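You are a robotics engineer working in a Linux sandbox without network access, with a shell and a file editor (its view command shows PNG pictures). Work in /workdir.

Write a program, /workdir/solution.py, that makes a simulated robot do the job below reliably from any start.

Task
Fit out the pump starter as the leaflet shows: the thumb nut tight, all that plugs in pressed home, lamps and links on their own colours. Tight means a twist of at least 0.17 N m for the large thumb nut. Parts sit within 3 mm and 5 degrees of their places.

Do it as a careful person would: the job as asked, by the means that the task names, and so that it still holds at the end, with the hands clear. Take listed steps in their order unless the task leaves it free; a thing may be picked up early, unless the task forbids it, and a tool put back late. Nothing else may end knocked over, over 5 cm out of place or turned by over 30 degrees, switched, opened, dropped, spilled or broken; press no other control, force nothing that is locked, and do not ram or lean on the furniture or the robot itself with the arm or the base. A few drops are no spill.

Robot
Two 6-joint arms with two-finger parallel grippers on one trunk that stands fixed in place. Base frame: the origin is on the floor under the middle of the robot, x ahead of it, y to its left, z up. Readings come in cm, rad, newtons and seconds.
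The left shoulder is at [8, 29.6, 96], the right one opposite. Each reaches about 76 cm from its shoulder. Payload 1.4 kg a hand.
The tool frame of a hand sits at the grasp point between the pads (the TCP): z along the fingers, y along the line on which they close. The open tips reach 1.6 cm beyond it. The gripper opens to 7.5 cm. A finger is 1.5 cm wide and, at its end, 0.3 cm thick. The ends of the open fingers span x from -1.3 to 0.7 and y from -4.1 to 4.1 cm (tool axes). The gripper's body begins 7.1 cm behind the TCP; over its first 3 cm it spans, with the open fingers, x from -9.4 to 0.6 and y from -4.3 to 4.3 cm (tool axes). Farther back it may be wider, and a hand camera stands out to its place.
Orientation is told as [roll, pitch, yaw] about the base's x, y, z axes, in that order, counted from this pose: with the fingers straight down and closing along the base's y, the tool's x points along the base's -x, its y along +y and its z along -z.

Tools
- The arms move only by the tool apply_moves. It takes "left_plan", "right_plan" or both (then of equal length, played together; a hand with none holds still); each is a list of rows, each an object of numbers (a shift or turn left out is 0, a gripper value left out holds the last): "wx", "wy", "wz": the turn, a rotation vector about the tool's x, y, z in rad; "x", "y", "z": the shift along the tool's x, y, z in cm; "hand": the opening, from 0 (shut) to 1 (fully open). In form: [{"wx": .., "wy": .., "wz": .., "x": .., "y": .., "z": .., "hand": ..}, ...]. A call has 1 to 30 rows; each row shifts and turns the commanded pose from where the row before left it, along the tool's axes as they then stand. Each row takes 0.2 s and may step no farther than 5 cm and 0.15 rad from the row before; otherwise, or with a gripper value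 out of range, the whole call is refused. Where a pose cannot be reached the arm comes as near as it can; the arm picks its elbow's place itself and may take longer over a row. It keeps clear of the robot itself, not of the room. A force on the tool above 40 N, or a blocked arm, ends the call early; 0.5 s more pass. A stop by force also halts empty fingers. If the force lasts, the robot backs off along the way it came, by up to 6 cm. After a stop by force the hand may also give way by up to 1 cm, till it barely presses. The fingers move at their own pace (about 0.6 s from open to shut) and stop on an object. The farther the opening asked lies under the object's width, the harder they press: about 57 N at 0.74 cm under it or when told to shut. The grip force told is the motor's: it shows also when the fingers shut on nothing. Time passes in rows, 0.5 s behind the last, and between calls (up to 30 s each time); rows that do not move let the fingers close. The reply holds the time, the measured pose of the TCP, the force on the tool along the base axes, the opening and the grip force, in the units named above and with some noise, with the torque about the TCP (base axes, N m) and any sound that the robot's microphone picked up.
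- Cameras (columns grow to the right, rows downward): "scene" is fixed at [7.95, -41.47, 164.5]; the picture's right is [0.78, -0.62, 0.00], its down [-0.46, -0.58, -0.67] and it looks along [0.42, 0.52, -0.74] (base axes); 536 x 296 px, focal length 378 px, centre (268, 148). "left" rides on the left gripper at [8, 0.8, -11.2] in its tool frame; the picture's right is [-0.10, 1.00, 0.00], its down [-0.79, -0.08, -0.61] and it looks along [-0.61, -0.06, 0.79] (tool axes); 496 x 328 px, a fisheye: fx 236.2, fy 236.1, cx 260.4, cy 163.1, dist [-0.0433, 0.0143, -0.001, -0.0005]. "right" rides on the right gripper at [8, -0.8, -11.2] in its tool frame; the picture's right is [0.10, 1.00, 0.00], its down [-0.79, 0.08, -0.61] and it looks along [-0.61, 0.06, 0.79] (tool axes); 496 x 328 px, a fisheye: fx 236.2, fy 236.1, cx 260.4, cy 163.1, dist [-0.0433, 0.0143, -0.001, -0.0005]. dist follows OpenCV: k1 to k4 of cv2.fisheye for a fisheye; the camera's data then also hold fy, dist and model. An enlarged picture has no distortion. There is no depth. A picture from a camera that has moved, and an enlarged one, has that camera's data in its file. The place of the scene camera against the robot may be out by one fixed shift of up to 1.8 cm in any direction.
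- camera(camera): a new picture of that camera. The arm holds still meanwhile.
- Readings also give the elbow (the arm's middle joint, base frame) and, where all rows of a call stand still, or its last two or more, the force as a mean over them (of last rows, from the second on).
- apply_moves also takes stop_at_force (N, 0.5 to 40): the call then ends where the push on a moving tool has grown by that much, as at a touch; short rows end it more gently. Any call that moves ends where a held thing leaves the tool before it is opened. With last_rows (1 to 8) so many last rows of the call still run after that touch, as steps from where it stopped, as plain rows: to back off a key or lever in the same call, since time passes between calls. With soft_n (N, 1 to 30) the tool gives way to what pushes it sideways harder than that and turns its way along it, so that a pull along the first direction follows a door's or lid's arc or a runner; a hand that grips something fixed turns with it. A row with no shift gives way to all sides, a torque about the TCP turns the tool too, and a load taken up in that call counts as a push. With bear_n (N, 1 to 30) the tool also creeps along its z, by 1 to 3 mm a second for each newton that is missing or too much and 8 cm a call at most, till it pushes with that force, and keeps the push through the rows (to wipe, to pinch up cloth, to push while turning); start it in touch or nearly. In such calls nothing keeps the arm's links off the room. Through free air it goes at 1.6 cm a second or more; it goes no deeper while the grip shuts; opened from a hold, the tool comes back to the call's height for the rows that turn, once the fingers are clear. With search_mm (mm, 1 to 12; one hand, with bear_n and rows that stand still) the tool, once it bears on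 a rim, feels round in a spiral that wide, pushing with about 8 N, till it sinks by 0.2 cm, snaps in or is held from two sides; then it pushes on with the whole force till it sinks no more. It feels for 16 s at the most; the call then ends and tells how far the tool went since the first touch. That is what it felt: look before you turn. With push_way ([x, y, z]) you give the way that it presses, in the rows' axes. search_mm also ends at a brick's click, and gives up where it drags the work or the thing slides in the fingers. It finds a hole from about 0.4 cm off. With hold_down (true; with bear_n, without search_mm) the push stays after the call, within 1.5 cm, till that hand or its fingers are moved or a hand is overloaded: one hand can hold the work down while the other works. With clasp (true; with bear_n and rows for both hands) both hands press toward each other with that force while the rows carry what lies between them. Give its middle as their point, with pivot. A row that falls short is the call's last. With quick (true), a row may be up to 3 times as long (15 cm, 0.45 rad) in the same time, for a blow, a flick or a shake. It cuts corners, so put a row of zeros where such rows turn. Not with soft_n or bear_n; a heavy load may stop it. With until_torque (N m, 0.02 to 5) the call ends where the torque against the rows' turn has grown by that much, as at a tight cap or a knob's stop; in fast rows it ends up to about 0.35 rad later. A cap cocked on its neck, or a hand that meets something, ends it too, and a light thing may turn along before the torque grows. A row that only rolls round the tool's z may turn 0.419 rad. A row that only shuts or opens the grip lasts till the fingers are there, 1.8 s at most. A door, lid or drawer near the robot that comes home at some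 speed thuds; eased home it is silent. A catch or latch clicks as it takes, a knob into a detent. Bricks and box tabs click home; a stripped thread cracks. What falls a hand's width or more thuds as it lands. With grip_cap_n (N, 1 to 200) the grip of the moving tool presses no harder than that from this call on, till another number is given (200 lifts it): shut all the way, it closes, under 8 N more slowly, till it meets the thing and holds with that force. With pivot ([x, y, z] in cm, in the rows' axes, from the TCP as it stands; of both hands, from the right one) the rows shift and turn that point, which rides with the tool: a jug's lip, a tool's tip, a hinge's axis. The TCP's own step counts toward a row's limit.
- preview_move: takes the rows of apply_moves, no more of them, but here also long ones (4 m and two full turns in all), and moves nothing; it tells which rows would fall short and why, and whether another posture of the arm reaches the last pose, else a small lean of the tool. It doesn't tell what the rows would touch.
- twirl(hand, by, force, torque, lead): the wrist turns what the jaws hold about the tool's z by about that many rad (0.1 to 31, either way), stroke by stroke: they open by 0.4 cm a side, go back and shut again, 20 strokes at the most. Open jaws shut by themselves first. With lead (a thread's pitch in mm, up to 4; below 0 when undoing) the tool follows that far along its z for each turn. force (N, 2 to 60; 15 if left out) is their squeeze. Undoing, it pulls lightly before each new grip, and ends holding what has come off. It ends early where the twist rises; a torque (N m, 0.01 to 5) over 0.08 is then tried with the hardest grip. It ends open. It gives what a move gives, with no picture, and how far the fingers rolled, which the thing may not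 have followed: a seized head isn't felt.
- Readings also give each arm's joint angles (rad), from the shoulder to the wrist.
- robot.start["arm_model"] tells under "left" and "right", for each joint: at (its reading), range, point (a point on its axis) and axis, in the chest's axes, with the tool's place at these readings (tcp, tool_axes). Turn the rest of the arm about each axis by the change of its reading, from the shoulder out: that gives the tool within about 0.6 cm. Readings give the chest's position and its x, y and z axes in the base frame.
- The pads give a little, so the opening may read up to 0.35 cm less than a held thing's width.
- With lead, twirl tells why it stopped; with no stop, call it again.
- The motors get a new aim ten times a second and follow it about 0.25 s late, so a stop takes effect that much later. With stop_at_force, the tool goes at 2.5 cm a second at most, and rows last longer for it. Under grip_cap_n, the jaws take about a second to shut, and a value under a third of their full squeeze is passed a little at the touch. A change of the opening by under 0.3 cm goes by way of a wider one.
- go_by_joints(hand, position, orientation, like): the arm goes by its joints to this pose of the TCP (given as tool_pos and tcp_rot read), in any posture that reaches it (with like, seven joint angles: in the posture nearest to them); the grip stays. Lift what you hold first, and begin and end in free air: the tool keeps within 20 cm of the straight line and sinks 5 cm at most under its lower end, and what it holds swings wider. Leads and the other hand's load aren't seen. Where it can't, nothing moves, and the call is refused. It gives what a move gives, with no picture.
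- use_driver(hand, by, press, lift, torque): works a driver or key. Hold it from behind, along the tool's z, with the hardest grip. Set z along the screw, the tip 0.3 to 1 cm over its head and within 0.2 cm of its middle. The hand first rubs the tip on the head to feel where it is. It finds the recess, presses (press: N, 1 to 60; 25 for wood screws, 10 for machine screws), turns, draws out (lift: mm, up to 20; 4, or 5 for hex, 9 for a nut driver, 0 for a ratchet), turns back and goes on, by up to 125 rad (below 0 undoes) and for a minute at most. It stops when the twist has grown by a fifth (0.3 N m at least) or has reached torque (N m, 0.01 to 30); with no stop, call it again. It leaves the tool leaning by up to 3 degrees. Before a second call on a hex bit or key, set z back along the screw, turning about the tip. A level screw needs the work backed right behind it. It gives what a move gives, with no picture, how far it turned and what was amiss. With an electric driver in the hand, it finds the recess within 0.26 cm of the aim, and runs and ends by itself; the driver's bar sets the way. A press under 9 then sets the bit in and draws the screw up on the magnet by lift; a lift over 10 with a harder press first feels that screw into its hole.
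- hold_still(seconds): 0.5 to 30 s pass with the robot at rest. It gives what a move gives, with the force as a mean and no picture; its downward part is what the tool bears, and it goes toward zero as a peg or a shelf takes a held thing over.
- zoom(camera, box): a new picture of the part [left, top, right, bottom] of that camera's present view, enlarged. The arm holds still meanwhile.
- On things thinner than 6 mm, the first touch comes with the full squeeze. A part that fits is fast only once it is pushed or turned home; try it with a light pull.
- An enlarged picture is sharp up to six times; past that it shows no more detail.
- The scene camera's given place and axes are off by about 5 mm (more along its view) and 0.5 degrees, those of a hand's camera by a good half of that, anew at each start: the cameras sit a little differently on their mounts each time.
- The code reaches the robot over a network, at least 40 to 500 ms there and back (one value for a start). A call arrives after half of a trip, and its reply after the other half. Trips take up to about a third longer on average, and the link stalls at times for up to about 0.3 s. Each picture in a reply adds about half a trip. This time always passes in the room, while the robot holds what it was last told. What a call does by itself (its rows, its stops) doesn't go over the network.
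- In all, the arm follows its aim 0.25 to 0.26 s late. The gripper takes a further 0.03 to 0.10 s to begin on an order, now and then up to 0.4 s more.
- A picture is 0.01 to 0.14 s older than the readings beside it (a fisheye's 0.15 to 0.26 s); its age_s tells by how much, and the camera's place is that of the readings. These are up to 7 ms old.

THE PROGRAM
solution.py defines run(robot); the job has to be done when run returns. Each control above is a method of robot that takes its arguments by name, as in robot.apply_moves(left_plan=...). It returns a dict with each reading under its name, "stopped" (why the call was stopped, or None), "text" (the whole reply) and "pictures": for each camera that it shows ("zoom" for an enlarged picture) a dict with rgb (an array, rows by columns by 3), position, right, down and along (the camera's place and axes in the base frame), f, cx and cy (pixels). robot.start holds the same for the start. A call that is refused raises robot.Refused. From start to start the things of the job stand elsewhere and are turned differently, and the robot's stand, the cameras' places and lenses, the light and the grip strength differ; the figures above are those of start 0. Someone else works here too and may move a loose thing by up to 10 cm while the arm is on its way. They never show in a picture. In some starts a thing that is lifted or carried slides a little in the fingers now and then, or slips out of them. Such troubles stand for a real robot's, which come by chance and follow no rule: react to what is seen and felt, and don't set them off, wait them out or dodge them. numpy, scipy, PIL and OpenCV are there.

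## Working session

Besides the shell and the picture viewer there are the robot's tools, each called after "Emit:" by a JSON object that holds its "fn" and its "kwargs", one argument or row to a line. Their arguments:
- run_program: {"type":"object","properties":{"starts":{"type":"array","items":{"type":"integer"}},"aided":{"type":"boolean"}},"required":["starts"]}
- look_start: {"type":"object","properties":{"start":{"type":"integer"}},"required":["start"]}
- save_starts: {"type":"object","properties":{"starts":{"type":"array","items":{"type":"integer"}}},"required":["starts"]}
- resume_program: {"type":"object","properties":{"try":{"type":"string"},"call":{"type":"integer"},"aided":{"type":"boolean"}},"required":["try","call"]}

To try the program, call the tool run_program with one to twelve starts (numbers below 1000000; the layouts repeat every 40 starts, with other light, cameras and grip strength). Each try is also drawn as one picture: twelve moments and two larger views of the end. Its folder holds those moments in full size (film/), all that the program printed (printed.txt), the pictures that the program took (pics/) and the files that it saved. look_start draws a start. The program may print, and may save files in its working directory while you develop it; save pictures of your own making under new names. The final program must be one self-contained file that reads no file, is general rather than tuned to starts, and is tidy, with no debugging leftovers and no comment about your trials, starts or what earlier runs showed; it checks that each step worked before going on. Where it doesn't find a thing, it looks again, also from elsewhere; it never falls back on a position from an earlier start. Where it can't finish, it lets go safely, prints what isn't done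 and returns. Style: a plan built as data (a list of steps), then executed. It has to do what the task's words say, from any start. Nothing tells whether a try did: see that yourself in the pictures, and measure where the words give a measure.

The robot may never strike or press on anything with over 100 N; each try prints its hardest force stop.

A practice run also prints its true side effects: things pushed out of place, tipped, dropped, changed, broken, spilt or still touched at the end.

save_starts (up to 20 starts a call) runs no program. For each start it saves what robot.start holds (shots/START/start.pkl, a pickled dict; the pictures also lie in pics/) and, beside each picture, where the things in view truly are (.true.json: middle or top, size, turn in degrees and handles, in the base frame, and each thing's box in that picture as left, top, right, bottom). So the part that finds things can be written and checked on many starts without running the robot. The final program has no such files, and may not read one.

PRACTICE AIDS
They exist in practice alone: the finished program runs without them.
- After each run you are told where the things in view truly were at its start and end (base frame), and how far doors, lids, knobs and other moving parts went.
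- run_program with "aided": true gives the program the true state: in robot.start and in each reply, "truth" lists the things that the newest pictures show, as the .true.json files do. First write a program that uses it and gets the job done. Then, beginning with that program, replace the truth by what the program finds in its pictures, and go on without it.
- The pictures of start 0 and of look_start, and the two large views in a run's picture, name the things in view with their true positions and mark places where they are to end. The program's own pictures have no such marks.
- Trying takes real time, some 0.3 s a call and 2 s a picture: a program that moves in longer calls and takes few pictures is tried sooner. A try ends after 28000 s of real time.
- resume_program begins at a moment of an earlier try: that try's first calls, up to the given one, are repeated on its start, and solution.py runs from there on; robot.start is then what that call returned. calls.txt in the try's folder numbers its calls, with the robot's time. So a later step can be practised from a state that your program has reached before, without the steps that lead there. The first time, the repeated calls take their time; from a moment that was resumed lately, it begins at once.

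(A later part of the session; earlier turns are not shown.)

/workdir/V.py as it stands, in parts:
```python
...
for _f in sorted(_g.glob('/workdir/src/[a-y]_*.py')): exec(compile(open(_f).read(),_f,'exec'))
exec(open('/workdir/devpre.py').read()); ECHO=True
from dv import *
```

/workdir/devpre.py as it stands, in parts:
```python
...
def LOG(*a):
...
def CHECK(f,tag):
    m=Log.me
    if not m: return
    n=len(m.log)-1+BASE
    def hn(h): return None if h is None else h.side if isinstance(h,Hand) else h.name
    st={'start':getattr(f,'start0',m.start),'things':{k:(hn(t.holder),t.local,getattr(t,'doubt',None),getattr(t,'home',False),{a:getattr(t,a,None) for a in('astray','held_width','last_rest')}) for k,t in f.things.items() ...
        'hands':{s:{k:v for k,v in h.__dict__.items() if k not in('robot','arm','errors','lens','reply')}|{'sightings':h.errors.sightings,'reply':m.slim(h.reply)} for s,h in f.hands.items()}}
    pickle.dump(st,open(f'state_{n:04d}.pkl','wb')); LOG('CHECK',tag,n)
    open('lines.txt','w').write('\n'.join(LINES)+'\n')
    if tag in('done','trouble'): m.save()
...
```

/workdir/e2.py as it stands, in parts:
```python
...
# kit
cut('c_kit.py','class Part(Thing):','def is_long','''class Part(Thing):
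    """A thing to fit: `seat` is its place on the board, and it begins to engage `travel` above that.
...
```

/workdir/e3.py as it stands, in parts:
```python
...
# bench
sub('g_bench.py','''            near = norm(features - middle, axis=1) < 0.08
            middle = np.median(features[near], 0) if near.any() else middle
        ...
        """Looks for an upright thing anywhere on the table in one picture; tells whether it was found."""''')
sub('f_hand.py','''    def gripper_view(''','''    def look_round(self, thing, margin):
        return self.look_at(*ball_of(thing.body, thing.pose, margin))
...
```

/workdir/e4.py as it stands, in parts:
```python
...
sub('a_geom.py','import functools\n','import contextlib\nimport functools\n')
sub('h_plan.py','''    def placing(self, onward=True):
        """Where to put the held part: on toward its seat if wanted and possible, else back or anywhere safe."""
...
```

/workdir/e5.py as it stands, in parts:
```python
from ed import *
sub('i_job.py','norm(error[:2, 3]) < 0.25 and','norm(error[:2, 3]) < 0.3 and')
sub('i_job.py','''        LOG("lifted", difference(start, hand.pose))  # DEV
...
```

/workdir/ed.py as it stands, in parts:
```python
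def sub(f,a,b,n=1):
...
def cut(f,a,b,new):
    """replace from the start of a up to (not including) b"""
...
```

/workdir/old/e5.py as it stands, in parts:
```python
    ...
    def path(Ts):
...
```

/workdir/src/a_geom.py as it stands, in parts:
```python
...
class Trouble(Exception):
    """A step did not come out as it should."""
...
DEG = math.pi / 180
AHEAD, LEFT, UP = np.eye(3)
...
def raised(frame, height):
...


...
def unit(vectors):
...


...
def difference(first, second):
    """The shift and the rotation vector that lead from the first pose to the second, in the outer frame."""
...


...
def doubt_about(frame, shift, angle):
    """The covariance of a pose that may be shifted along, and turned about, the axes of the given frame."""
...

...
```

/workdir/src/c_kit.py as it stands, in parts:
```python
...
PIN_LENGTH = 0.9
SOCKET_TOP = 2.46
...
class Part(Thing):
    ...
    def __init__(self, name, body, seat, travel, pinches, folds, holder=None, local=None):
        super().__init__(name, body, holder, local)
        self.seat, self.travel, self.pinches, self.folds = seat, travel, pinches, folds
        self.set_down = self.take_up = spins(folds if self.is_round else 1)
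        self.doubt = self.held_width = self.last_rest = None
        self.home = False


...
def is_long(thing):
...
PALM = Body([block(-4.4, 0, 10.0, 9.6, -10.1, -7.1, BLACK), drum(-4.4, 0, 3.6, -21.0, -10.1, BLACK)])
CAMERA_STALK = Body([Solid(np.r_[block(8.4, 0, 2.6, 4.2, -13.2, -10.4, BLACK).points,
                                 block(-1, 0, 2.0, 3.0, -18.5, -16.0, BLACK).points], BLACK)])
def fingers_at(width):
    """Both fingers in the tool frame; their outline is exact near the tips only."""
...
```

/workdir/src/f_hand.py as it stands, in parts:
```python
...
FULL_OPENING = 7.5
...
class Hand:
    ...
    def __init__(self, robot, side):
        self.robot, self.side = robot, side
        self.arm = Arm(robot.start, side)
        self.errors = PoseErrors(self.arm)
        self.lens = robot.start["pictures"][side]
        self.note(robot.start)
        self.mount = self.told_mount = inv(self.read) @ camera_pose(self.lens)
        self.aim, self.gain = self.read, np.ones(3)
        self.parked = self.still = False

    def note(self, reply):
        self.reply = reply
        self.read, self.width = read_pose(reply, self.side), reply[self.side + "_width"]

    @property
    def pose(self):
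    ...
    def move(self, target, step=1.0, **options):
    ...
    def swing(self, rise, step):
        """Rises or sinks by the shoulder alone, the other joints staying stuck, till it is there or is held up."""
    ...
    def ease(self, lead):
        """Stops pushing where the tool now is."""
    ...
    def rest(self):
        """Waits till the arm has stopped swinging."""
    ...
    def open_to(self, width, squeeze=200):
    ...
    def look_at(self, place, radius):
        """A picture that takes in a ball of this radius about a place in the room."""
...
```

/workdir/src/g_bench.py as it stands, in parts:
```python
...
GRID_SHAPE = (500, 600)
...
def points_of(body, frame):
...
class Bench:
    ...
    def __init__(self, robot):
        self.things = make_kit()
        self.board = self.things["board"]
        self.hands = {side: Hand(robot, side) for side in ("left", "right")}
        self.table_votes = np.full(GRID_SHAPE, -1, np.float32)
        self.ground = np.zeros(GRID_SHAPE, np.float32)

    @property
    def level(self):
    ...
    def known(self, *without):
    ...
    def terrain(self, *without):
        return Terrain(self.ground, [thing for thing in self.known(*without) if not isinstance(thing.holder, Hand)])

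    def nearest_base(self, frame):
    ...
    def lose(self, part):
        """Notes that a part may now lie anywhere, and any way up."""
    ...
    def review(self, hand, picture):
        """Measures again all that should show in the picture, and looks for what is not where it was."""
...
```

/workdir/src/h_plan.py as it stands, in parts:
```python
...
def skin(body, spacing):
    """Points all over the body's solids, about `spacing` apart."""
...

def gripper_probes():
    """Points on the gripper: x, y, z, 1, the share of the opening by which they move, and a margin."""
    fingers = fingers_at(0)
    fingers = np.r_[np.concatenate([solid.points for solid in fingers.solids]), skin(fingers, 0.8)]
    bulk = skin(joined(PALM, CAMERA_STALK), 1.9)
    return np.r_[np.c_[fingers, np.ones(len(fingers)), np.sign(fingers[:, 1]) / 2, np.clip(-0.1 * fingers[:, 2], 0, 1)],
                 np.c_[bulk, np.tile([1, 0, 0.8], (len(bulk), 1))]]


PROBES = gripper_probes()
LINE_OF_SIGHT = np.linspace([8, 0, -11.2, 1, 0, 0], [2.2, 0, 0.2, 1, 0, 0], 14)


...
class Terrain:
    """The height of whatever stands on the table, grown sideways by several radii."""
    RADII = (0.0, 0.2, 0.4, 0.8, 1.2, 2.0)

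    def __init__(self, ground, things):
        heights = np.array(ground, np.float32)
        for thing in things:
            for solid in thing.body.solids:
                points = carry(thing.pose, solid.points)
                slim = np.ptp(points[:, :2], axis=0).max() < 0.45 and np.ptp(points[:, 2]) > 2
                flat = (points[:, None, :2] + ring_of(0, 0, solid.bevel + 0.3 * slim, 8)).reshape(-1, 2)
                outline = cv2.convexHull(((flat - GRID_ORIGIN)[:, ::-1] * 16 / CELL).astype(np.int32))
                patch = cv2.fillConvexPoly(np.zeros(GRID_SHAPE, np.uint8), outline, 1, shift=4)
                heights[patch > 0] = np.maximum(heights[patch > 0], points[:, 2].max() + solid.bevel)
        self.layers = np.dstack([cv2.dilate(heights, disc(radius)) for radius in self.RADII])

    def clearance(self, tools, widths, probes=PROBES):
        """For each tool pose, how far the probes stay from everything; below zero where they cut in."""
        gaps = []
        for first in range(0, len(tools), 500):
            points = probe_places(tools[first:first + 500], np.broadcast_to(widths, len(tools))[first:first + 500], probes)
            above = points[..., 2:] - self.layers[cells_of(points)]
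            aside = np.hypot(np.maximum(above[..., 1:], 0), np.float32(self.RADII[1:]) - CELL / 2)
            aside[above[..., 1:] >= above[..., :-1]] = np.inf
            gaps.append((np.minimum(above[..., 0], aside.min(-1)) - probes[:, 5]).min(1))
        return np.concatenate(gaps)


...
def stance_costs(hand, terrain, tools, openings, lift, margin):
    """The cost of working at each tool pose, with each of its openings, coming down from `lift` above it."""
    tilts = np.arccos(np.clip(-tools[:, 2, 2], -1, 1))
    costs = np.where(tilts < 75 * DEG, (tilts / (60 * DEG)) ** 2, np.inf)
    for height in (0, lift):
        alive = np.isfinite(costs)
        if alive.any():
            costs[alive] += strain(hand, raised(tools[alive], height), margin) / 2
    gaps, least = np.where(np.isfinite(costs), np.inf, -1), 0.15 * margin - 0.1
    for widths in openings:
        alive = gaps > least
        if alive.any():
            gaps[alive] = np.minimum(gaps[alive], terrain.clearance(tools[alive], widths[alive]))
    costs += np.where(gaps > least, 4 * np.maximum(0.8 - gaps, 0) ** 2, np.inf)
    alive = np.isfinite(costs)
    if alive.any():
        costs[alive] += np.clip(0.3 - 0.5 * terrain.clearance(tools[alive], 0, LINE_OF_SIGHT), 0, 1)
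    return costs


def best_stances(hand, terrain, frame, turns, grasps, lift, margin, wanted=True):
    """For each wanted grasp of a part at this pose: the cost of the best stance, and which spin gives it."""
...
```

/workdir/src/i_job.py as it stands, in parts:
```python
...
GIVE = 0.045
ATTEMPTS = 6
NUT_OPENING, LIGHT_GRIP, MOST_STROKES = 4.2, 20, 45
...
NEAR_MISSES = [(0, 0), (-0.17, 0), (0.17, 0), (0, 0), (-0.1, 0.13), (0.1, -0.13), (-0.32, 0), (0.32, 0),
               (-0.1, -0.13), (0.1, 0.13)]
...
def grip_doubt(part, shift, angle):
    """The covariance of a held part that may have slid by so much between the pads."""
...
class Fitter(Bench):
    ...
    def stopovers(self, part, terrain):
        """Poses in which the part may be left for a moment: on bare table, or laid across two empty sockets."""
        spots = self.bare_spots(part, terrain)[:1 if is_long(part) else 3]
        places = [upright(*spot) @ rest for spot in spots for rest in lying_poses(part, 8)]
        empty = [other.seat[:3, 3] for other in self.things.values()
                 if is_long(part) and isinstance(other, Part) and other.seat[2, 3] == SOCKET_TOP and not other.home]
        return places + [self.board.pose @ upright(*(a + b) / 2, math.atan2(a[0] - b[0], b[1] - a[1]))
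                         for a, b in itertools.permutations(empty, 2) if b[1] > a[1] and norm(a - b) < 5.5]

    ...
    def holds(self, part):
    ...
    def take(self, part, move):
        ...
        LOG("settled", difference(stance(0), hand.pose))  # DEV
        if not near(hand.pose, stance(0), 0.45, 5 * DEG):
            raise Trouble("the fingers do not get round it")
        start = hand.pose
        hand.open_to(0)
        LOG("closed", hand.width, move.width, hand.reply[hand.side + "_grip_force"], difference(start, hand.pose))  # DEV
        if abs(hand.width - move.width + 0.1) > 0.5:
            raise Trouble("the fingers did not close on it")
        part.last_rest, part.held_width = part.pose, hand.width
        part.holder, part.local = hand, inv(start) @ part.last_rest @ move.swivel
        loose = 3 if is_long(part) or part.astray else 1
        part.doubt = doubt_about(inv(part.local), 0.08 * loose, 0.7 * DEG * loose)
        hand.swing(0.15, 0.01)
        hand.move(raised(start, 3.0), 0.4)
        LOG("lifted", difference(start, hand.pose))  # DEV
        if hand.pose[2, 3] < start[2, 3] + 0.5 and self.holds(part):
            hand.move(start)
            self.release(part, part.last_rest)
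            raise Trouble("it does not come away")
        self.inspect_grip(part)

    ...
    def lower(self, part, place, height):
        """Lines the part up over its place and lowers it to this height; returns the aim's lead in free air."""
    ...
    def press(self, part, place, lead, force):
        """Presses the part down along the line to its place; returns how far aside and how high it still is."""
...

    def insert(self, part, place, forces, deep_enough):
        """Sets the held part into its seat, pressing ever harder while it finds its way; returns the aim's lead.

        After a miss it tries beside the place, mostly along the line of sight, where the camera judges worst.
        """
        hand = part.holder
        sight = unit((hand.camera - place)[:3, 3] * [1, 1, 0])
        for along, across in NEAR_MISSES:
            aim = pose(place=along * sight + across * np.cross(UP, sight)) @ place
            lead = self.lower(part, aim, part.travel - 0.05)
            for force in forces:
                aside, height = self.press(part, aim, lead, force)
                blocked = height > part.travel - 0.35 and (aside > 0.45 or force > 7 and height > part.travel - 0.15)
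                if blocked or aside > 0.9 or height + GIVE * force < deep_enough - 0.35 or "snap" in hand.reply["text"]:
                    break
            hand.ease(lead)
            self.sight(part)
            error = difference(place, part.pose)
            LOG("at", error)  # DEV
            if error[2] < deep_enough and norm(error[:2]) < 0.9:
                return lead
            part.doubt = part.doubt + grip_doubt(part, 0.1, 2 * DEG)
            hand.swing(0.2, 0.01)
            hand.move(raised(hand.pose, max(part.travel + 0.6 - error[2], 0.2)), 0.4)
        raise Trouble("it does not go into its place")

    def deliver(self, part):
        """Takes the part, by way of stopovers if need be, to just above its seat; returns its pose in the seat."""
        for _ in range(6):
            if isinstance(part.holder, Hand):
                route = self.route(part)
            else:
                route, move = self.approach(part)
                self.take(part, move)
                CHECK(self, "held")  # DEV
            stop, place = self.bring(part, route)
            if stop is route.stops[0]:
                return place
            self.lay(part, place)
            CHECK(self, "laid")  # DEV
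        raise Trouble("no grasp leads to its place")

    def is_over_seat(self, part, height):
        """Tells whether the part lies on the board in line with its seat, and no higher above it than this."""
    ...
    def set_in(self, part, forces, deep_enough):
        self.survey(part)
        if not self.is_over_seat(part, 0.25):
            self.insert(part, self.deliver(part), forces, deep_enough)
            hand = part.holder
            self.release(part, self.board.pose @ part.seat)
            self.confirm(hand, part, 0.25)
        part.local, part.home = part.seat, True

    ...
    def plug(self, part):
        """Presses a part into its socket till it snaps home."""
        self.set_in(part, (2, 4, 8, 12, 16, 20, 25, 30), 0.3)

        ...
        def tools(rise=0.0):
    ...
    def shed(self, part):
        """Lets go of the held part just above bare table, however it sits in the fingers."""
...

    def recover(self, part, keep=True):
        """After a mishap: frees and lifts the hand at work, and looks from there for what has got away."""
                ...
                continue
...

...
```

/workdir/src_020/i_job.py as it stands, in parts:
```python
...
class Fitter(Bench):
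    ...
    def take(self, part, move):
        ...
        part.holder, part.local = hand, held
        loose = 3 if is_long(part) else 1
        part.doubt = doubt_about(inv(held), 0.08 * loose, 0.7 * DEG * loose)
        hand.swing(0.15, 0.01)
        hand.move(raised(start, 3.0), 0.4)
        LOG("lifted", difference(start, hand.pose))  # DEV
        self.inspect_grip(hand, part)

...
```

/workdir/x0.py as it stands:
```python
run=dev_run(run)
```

View /workdir/v/a.png

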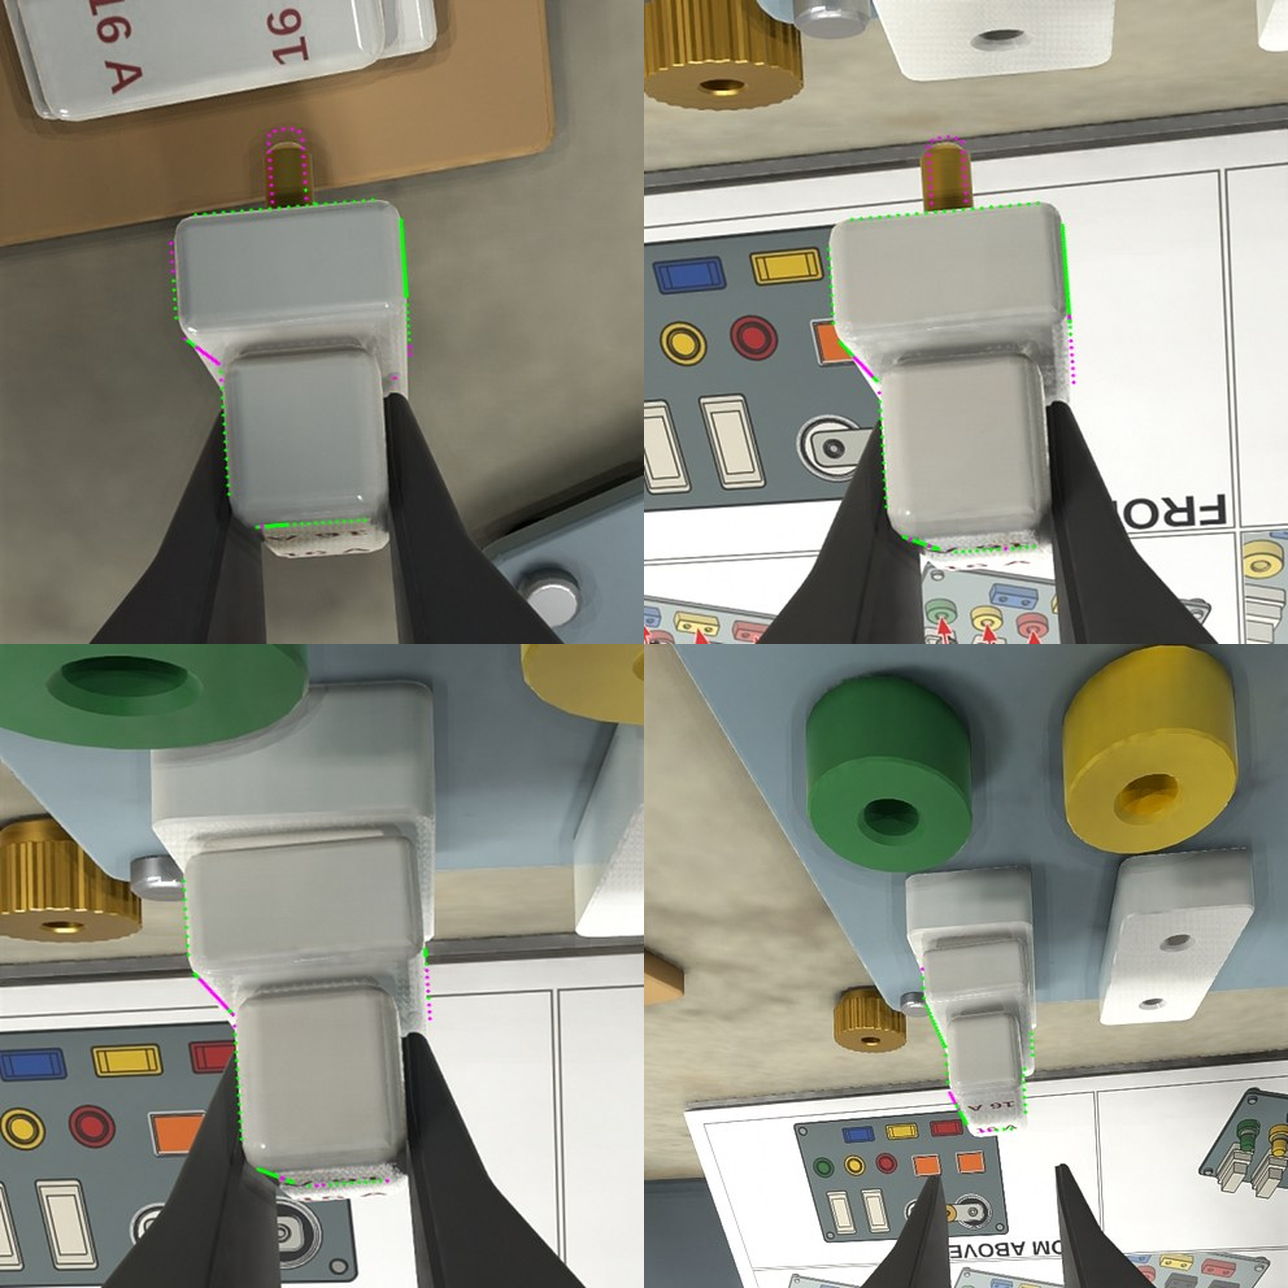

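```bash
cd /workdir && cp -r src src_022 && cat > /tmp/e.py <<'EOF'
import sys; sys.path.insert(0,'/workdir')
from ed import *
# snaps
sub('f_hand.py',"""        self.lens = robot.start["pictures"][side]
""","""        self.lens, self.snaps = robot.start["pictures"][side], 0
""")
sub('f_hand.py',"""        self.reply = reply
""","""        self.reply = reply
        self.snaps += "snap" in reply["text"]
""")
sub('c_kit.py',"""        self.home = False
""","""        self.is_plug = travel == PIN_LENGTH
        self.snapped = self.home = False
""")
sub('i_job.py',"""        part.last_rest, part.held_width = part.pose, hand.width
""","""        part.last_rest, part.held_width, part.snapped = part.pose, hand.width, False
""")
sub('i_job.py',"""        loose = 3 if is_long(part) or part.astray else 1
        part.doubt = doubt_about(inv(part.local), 0.08 * loose, 0.7 * DEG * loose)
""","""        loose = 3 if is_long(part) else 1
        part.doubt = doubt_about(inv(part.local), 0.08 * loose, 0.7 * DEG * loose)
        if part.astray:
            part.doubt += grip_doubt(part, 0.25, 5 * DEG)
""")
cut('i_job.py','    def insert(self','    def deliver(','''    def push(self, part, place, lead, forces, deep_enough):
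        """Presses the part ever harder while it finds its way in, till it snaps home or sticks; then eases off."""
        hand = part.holder
        snaps = hand.snaps
        for force in forces:
            aside, height = self.press(part, place, lead, force)
            blocked = height > part.travel - 0.35 and (aside > 0.45 or force > 7 and height > part.travel - 0.15)
            if blocked or aside > 0.9 or height + GIVE * force < deep_enough - 0.35 or hand.snaps > snaps:
                break
        hand.ease(lead)
        part.snapped = hand.snaps > snaps

    def regrip(self, part, frame):
        """Lets the part stand free at this pose for a moment, so that it straightens, and holds it again."""
        hand = part.holder
        hand.open_to(hand.width + 0.8)
        hand.rest()
        hand.open_to(0)
        part.local = inv(hand.pose) @ frame
        part.doubt = doubt_about(inv(part.local), 0.15, 1.5 * DEG)

    def insert(self, part, place, forces, deep_enough):
        """Sets the held part into its seat; returns the aim's lead.

        After a miss it tries beside the place, mostly along the line of sight, where the camera judges worst.
        """
        hand = part.holder
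        sight = unit((hand.camera - place)[:3, 3] * [1, 1, 0])
        for along, across in NEAR_MISSES:
            aim = pose(place=along * sight + across * np.cross(UP, sight)) @ place
            lead = self.lower(part, aim, part.travel - 0.05)
            self.push(part, aim, lead, forces, deep_enough)
            self.sight(part)
            error = difference(place, part.pose)
            LOG("at", error, part.snapped)  # DEV
            inside = error[2] < deep_enough and norm(error[:2]) < 0.9
            if inside and part.is_plug and not part.snapped:
                self.regrip(part, raised(place, 0.2))
                self.push(part, place, lead, forces, deep_enough)
                LOG("regripped", part.snapped)  # DEV
            if part.snapped if part.is_plug else inside:
                return lead
            part.doubt = part.doubt + grip_doubt(part, 0.1, 2 * DEG)
            hand.swing(0.2, 0.01)
            hand.move(raised(hand.pose, max(part.travel + 0.6 - error[2], 0.2)), 0.4)
        raise Trouble("it does not go into its place")

''')
sub('i_job.py',"""        if not self.is_over_seat(part, 0.25):
            self.insert(""","""        if not self.is_over_seat(part, 0.25) or part.is_plug and not part.snapped:
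            self.insert(""")
sub('i_job.py',"(2, 4, 8, 12, 16, 20, 25, 30), 0.3)","(2, 4, 8, 12, 16, 20, 25, 30), 0.4)")
sub('devpre.py'.join(['/workdir/','']),"for a in('astray','held_width','last_rest')","for a in('astray','held_width','last_rest','snapped')")
# probes
cut('h_plan.py','def gripper_probes','PROBES = ','''def gripper_probes():
    """Points on the gripper: x, y, z, 1, the share of the opening by which they move, and a margin."""
    fingers, bulk = (np.r_[points_of(body, np.eye(4)), skin(body, spacing)]
                     for body, spacing in ((fingers_at(0), 0.8), (PALM, 1.9)))
    bulk = np.r_[bulk, skin(CAMERA_STALK, 1.9)]
    probes = np.r_[np.c_[fingers, np.ones(len(fingers)), np.sign(fingers[:, 1]) / 2, np.clip(-0.1 * fingers[:, 2], 0, 1)],
                   np.c_[bulk, np.tile([1, 0, 0.8], (len(bulk), 1))]]
    probes[:, 5] += 0.12 * np.maximum(-1.7 - probes[:, 0], 0)
    return probes


''')
# shunned stances
sub('h_plan.py','''    """The height of whatever stands on the table, grown sideways by several radii."""''','''    """The height of whatever stands on the table, grown sideways by several radii, and tool poses to shun."""''')
sub('h_plan.py',"""    def __init__(self, ground, things):
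""","""    def __init__(self, ground, things, shunned=()):
        self.shunned = shunned
""")
sub('h_plan.py',"""        costs[alive] += np.clip(0.3 - 0.5 * terrain.clearance(tools[alive], 0, LINE_OF_SIGHT), 0, 1)
""","""        costs[alive] += np.clip(0.3 - 0.5 * terrain.clearance(tools[alive], 0, LINE_OF_SIGHT), 0, 1)
    for shunned in terrain.shunned:
        turned = np.sum((tools[:, :3, :3] - shunned[:3, :3]) ** 2, (1, 2)) / 2
        costs += 3 * np.exp(-turned / (20 * DEG) ** 2) * (norm(tools[:, :3, 3] - shunned[:3, 3], axis=1) < 4)
""")
sub('g_bench.py',"""        self.ground = np.zeros(GRID_SHAPE, np.float32)
""","""        self.ground = np.zeros(GRID_SHAPE, np.float32)
        self.shunned = []
""")
sub('g_bench.py',"""        return Terrain(self.ground, [thing for thing in self.known(*without) if not isinstance(thing.holder, Hand)])
""","""        standing = [thing for thing in self.known(*without) if not isinstance(thing.holder, Hand)]
        return Terrain(self.ground, standing, self.shunned)
""")
cut('i_job.py','    def recover(',None,'''    def recover(self, part, keep):
        """After a mishap: frees and lifts the hand at work, and looks from there for what has got away."""
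        for hand in self.hands.values():
            if hand.parked or hand.pose[2, 3] > hand.arm.base[2] + 6 and part.holder is not hand:
                continue
            hand.rest()
            self.shunned.append(hand.pose)
            if part.holder is hand and hand.width < 0.25:
                self.lose(part)
            if part.holder is not hand:
                hand.open_to(hand.width + 1.5)
            hand.move(raised(hand.pose, 4.0), 0.6)
            if part.holder is hand and not (keep and self.holds(part)):
                self.shed(part)
                hand.move(raised(hand.pose, 8.0))
            if part.pose is None:
                hand.open_to(FULL_OPENING)
                self.review(hand, hand.look_at(np.r_[hand.pose[:2, 3], self.level], 14.0))

    def carry_out(self, step):
        """Does one step of the plan, with a few fresh starts if need be; every third begins with a new grasp."""
        part, self.shunned = self.things[step.part], []
        for attempt in range(ATTEMPTS):
            try:
                if attempt:
                    self.recover(part, keep=attempt % 3 > 0)
                return step.action(self, part)
            except Trouble as trouble:
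                print(f"{part.name}: {trouble}")
                LOG("TROUBLE", part.name, trouble)  # DEV
                CHECK(self, "trouble")  # DEV
        self.recover(part, keep=False)
        raise Trouble(f"the {part.name} could not be fitted")

''')
sub('i_job.py','ATTEMPTS = 6','ATTEMPTS = 8')
EOF
python /tmp/e.py && python build.py x0.py && cat t_plan5.py && cat V.py
```

```text
from t_plan import *
import V; V.ECHO=False
def fitter_of(i):
    b=bench_of(i); b.__class__=Fitter; v=b.table_votes
    v[100:500,150:600]=0; v[145:500,150:512]=1; v[337:500,280:430]=0
    b.ground=74+b.strange_heights(); return b
if __name__=='__main__':
  order=[s.part for s in PLAN]
  if len(sys.argv)>3: order=[order[int(k)] for k in sys.argv[3].split(',')]
  for i in range(int(sys.argv[1]),40,int(sys.argv[2])):
    b=fitter_of(i); out=[]; t=time.time()
    for n in order:
        p=b.things[n]; r=b.route(p); m=r.taking()
        out.append(f'{m.cost:4.1f}{m.hand.side[0]}{"+" if len(r.stops)>1 else " "}'); p.holder,p.local,p.home=b.board,p.seat,True
    print(f'{i:2d}',''.join(out),f'{time.time()-t:.0f}s',flush=True)
import glob as _g
for _f in sorted(_g.glob('/workdir/src/[a-y]_*.py')): exec(compile(open(_f).read(),_f,'exec'))
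exec(open('/workdir/devpre.py').read()); ECHO=True
from dv import *
```

```bash
cd /workdir && python - <<'EOF'
from ed import *
sub('c_kit.py',"self.is_plug = travel == PIN_LENGTH","self.is_plug = seat[2, 3] == SOCKET_TOP")
sub('i_job.py',"isinstance(other, Part) and other.seat[2, 3] == SOCKET_TOP and not other.home","isinstance(other, Part) and other.is_plug and not other.home")
EOF
python build.py x0.py; export OMP_NUM_THREADS=1; (timeout 500 python t_plan5.py 0 6 > /tmp/p0.txt 2>&1 & timeout 500 python t_plan5.py 3 6 > /tmp/p1.txt 2>&1; wait); cat /tmp/p0.txt /tmp/p1.txt | cut -c1-150
```

```text
 0  4.3l+ 3.4l 11.4r+ 5.0r+ 2.7l  3.2l  0.6l  0.5l  0.9r  1.1l  1.0l  1.7l  1.4l  1.7l  14s
 6  3.8l  1.9l 10.0r+ 4.9r+ 2.7l  3.2l  0.6l  0.5l  0.9r  1.2l  0.8l  2.0l  1.1l  1.4l  11s
12  3.8l  1.5l 11.1r+ 4.5r+ 2.7l  3.2l  0.6l  0.5l  0.9r  1.2r  1.5r  2.5r  1.5l  4.1l+ 12s
18  4.3l+ 3.4l  9.9r+ 2.6l  2.7l  3.2l  0.6l  0.5l  0.9r  1.2r  1.4l  2.5r  1.2l  2.9l  14s
24  3.8l  1.7l 14.9r+ 5.3r+ 2.7l  4.7l+ 0.6l  0.7l  0.9r  1.2r  1.3l  2.5r  1.3l  2.7l  12s
30  4.1l+ 1.6l 13.7r+ 3.9l  2.7l  4.0l+ 0.6l  0.5l  0.9r  1.2r  0.8l  2.2l  1.1l  1.5l  10s
36  3.8l  1.8l 13.0r+ 4.1r+ 2.7l  3.7l  0.6l  0.5l  0.9r  0.9l  0.7l  1.7l  1.1l  0.9l  14s
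 3  3.8l  2.3l 12.8r+ 4.0r+ 2.7l  3.2l  0.7l  0.5l  0.9r  1.2r  1.1l  2.0l  1.2l  2.1l  14s
 9  4.6l+ 1.7l  9.4r+ 2.4l  2.7l  3.2l  0.6l  0.5l  0.9r  1.2r  0.9l  2.1l  1.1l  1.5l  12s
15  4.3l+ 1.5l 12.5r+ 2.2l  2.7l  3.2l  0.6l  0.5l  0.9r  1.0l  0.8l  1.8l  1.1l  1.1l  12s
21  3.8l  1.5l 13.5r+ 4.5r+ 2.7l  4.2l+ 0.6l  2.4l+ 0.9r  0.9l  0.7l  1.6l  1.1l  1.0l  14s
27  3.8l  1.8l 12.4r+ 3.7r+ 2.7l  3.3l  0.6l  0.5l  0.9r  1.0l  0.7l  2.2l  1.1l  1.2l  13s
33  3.8l  2.4l 11.0r+ 5.5r+ 2.7l  3.7l  0.6l  0.5l  0.9r  1.0l  1.0l  1.7l  1.4l  1.4l  11s
39  4.5l+ 3.5l 13.9r+ 6.6r+ 2.7l  3.2l  0.6l  0.5l  0.9r  1.2r  1.2l  2.3l  1.2l  2.3l  13s
```

```bash
cd /workdir && tail -3 runs/020_start44/lines.txt | cut -c1-200; tail -3 runs/020_start44/calls.txt | cut -c1-200; cat runs/020_start44/printed.txt | tail -5; ls runs/020_start44 | grep -v "^fit\|^state"; tail -1 runs/020_start43/calls.txt | cut -c1-100;  tail -1 runs/020_start43/lines.txt | cut -c1-100; df -h /workdir | tail -1; du -sh runs
```

```text
[143 322s] track left board 0.8 214 [0.083 0.115 0.03  0.001 0.001 0.004]
[143 322s] confirm start capacitor 0.55 27 [ 0.033  0.014 -0.025  0.01   0.009  0.002]
[143 322s] CHECK done 143
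141 186.4 s apply_moves
142 187.4 s hold_still
143 187.7 s zoom
calls.txt
film
film.png
lines.txt
pics
printed.txt
solution.py
1174 1546.2 s apply_moves
[1173 2290s] path right 1 0.21
/dev/vda        252G  3.4G   78G   5% /
1.9G	runs
```

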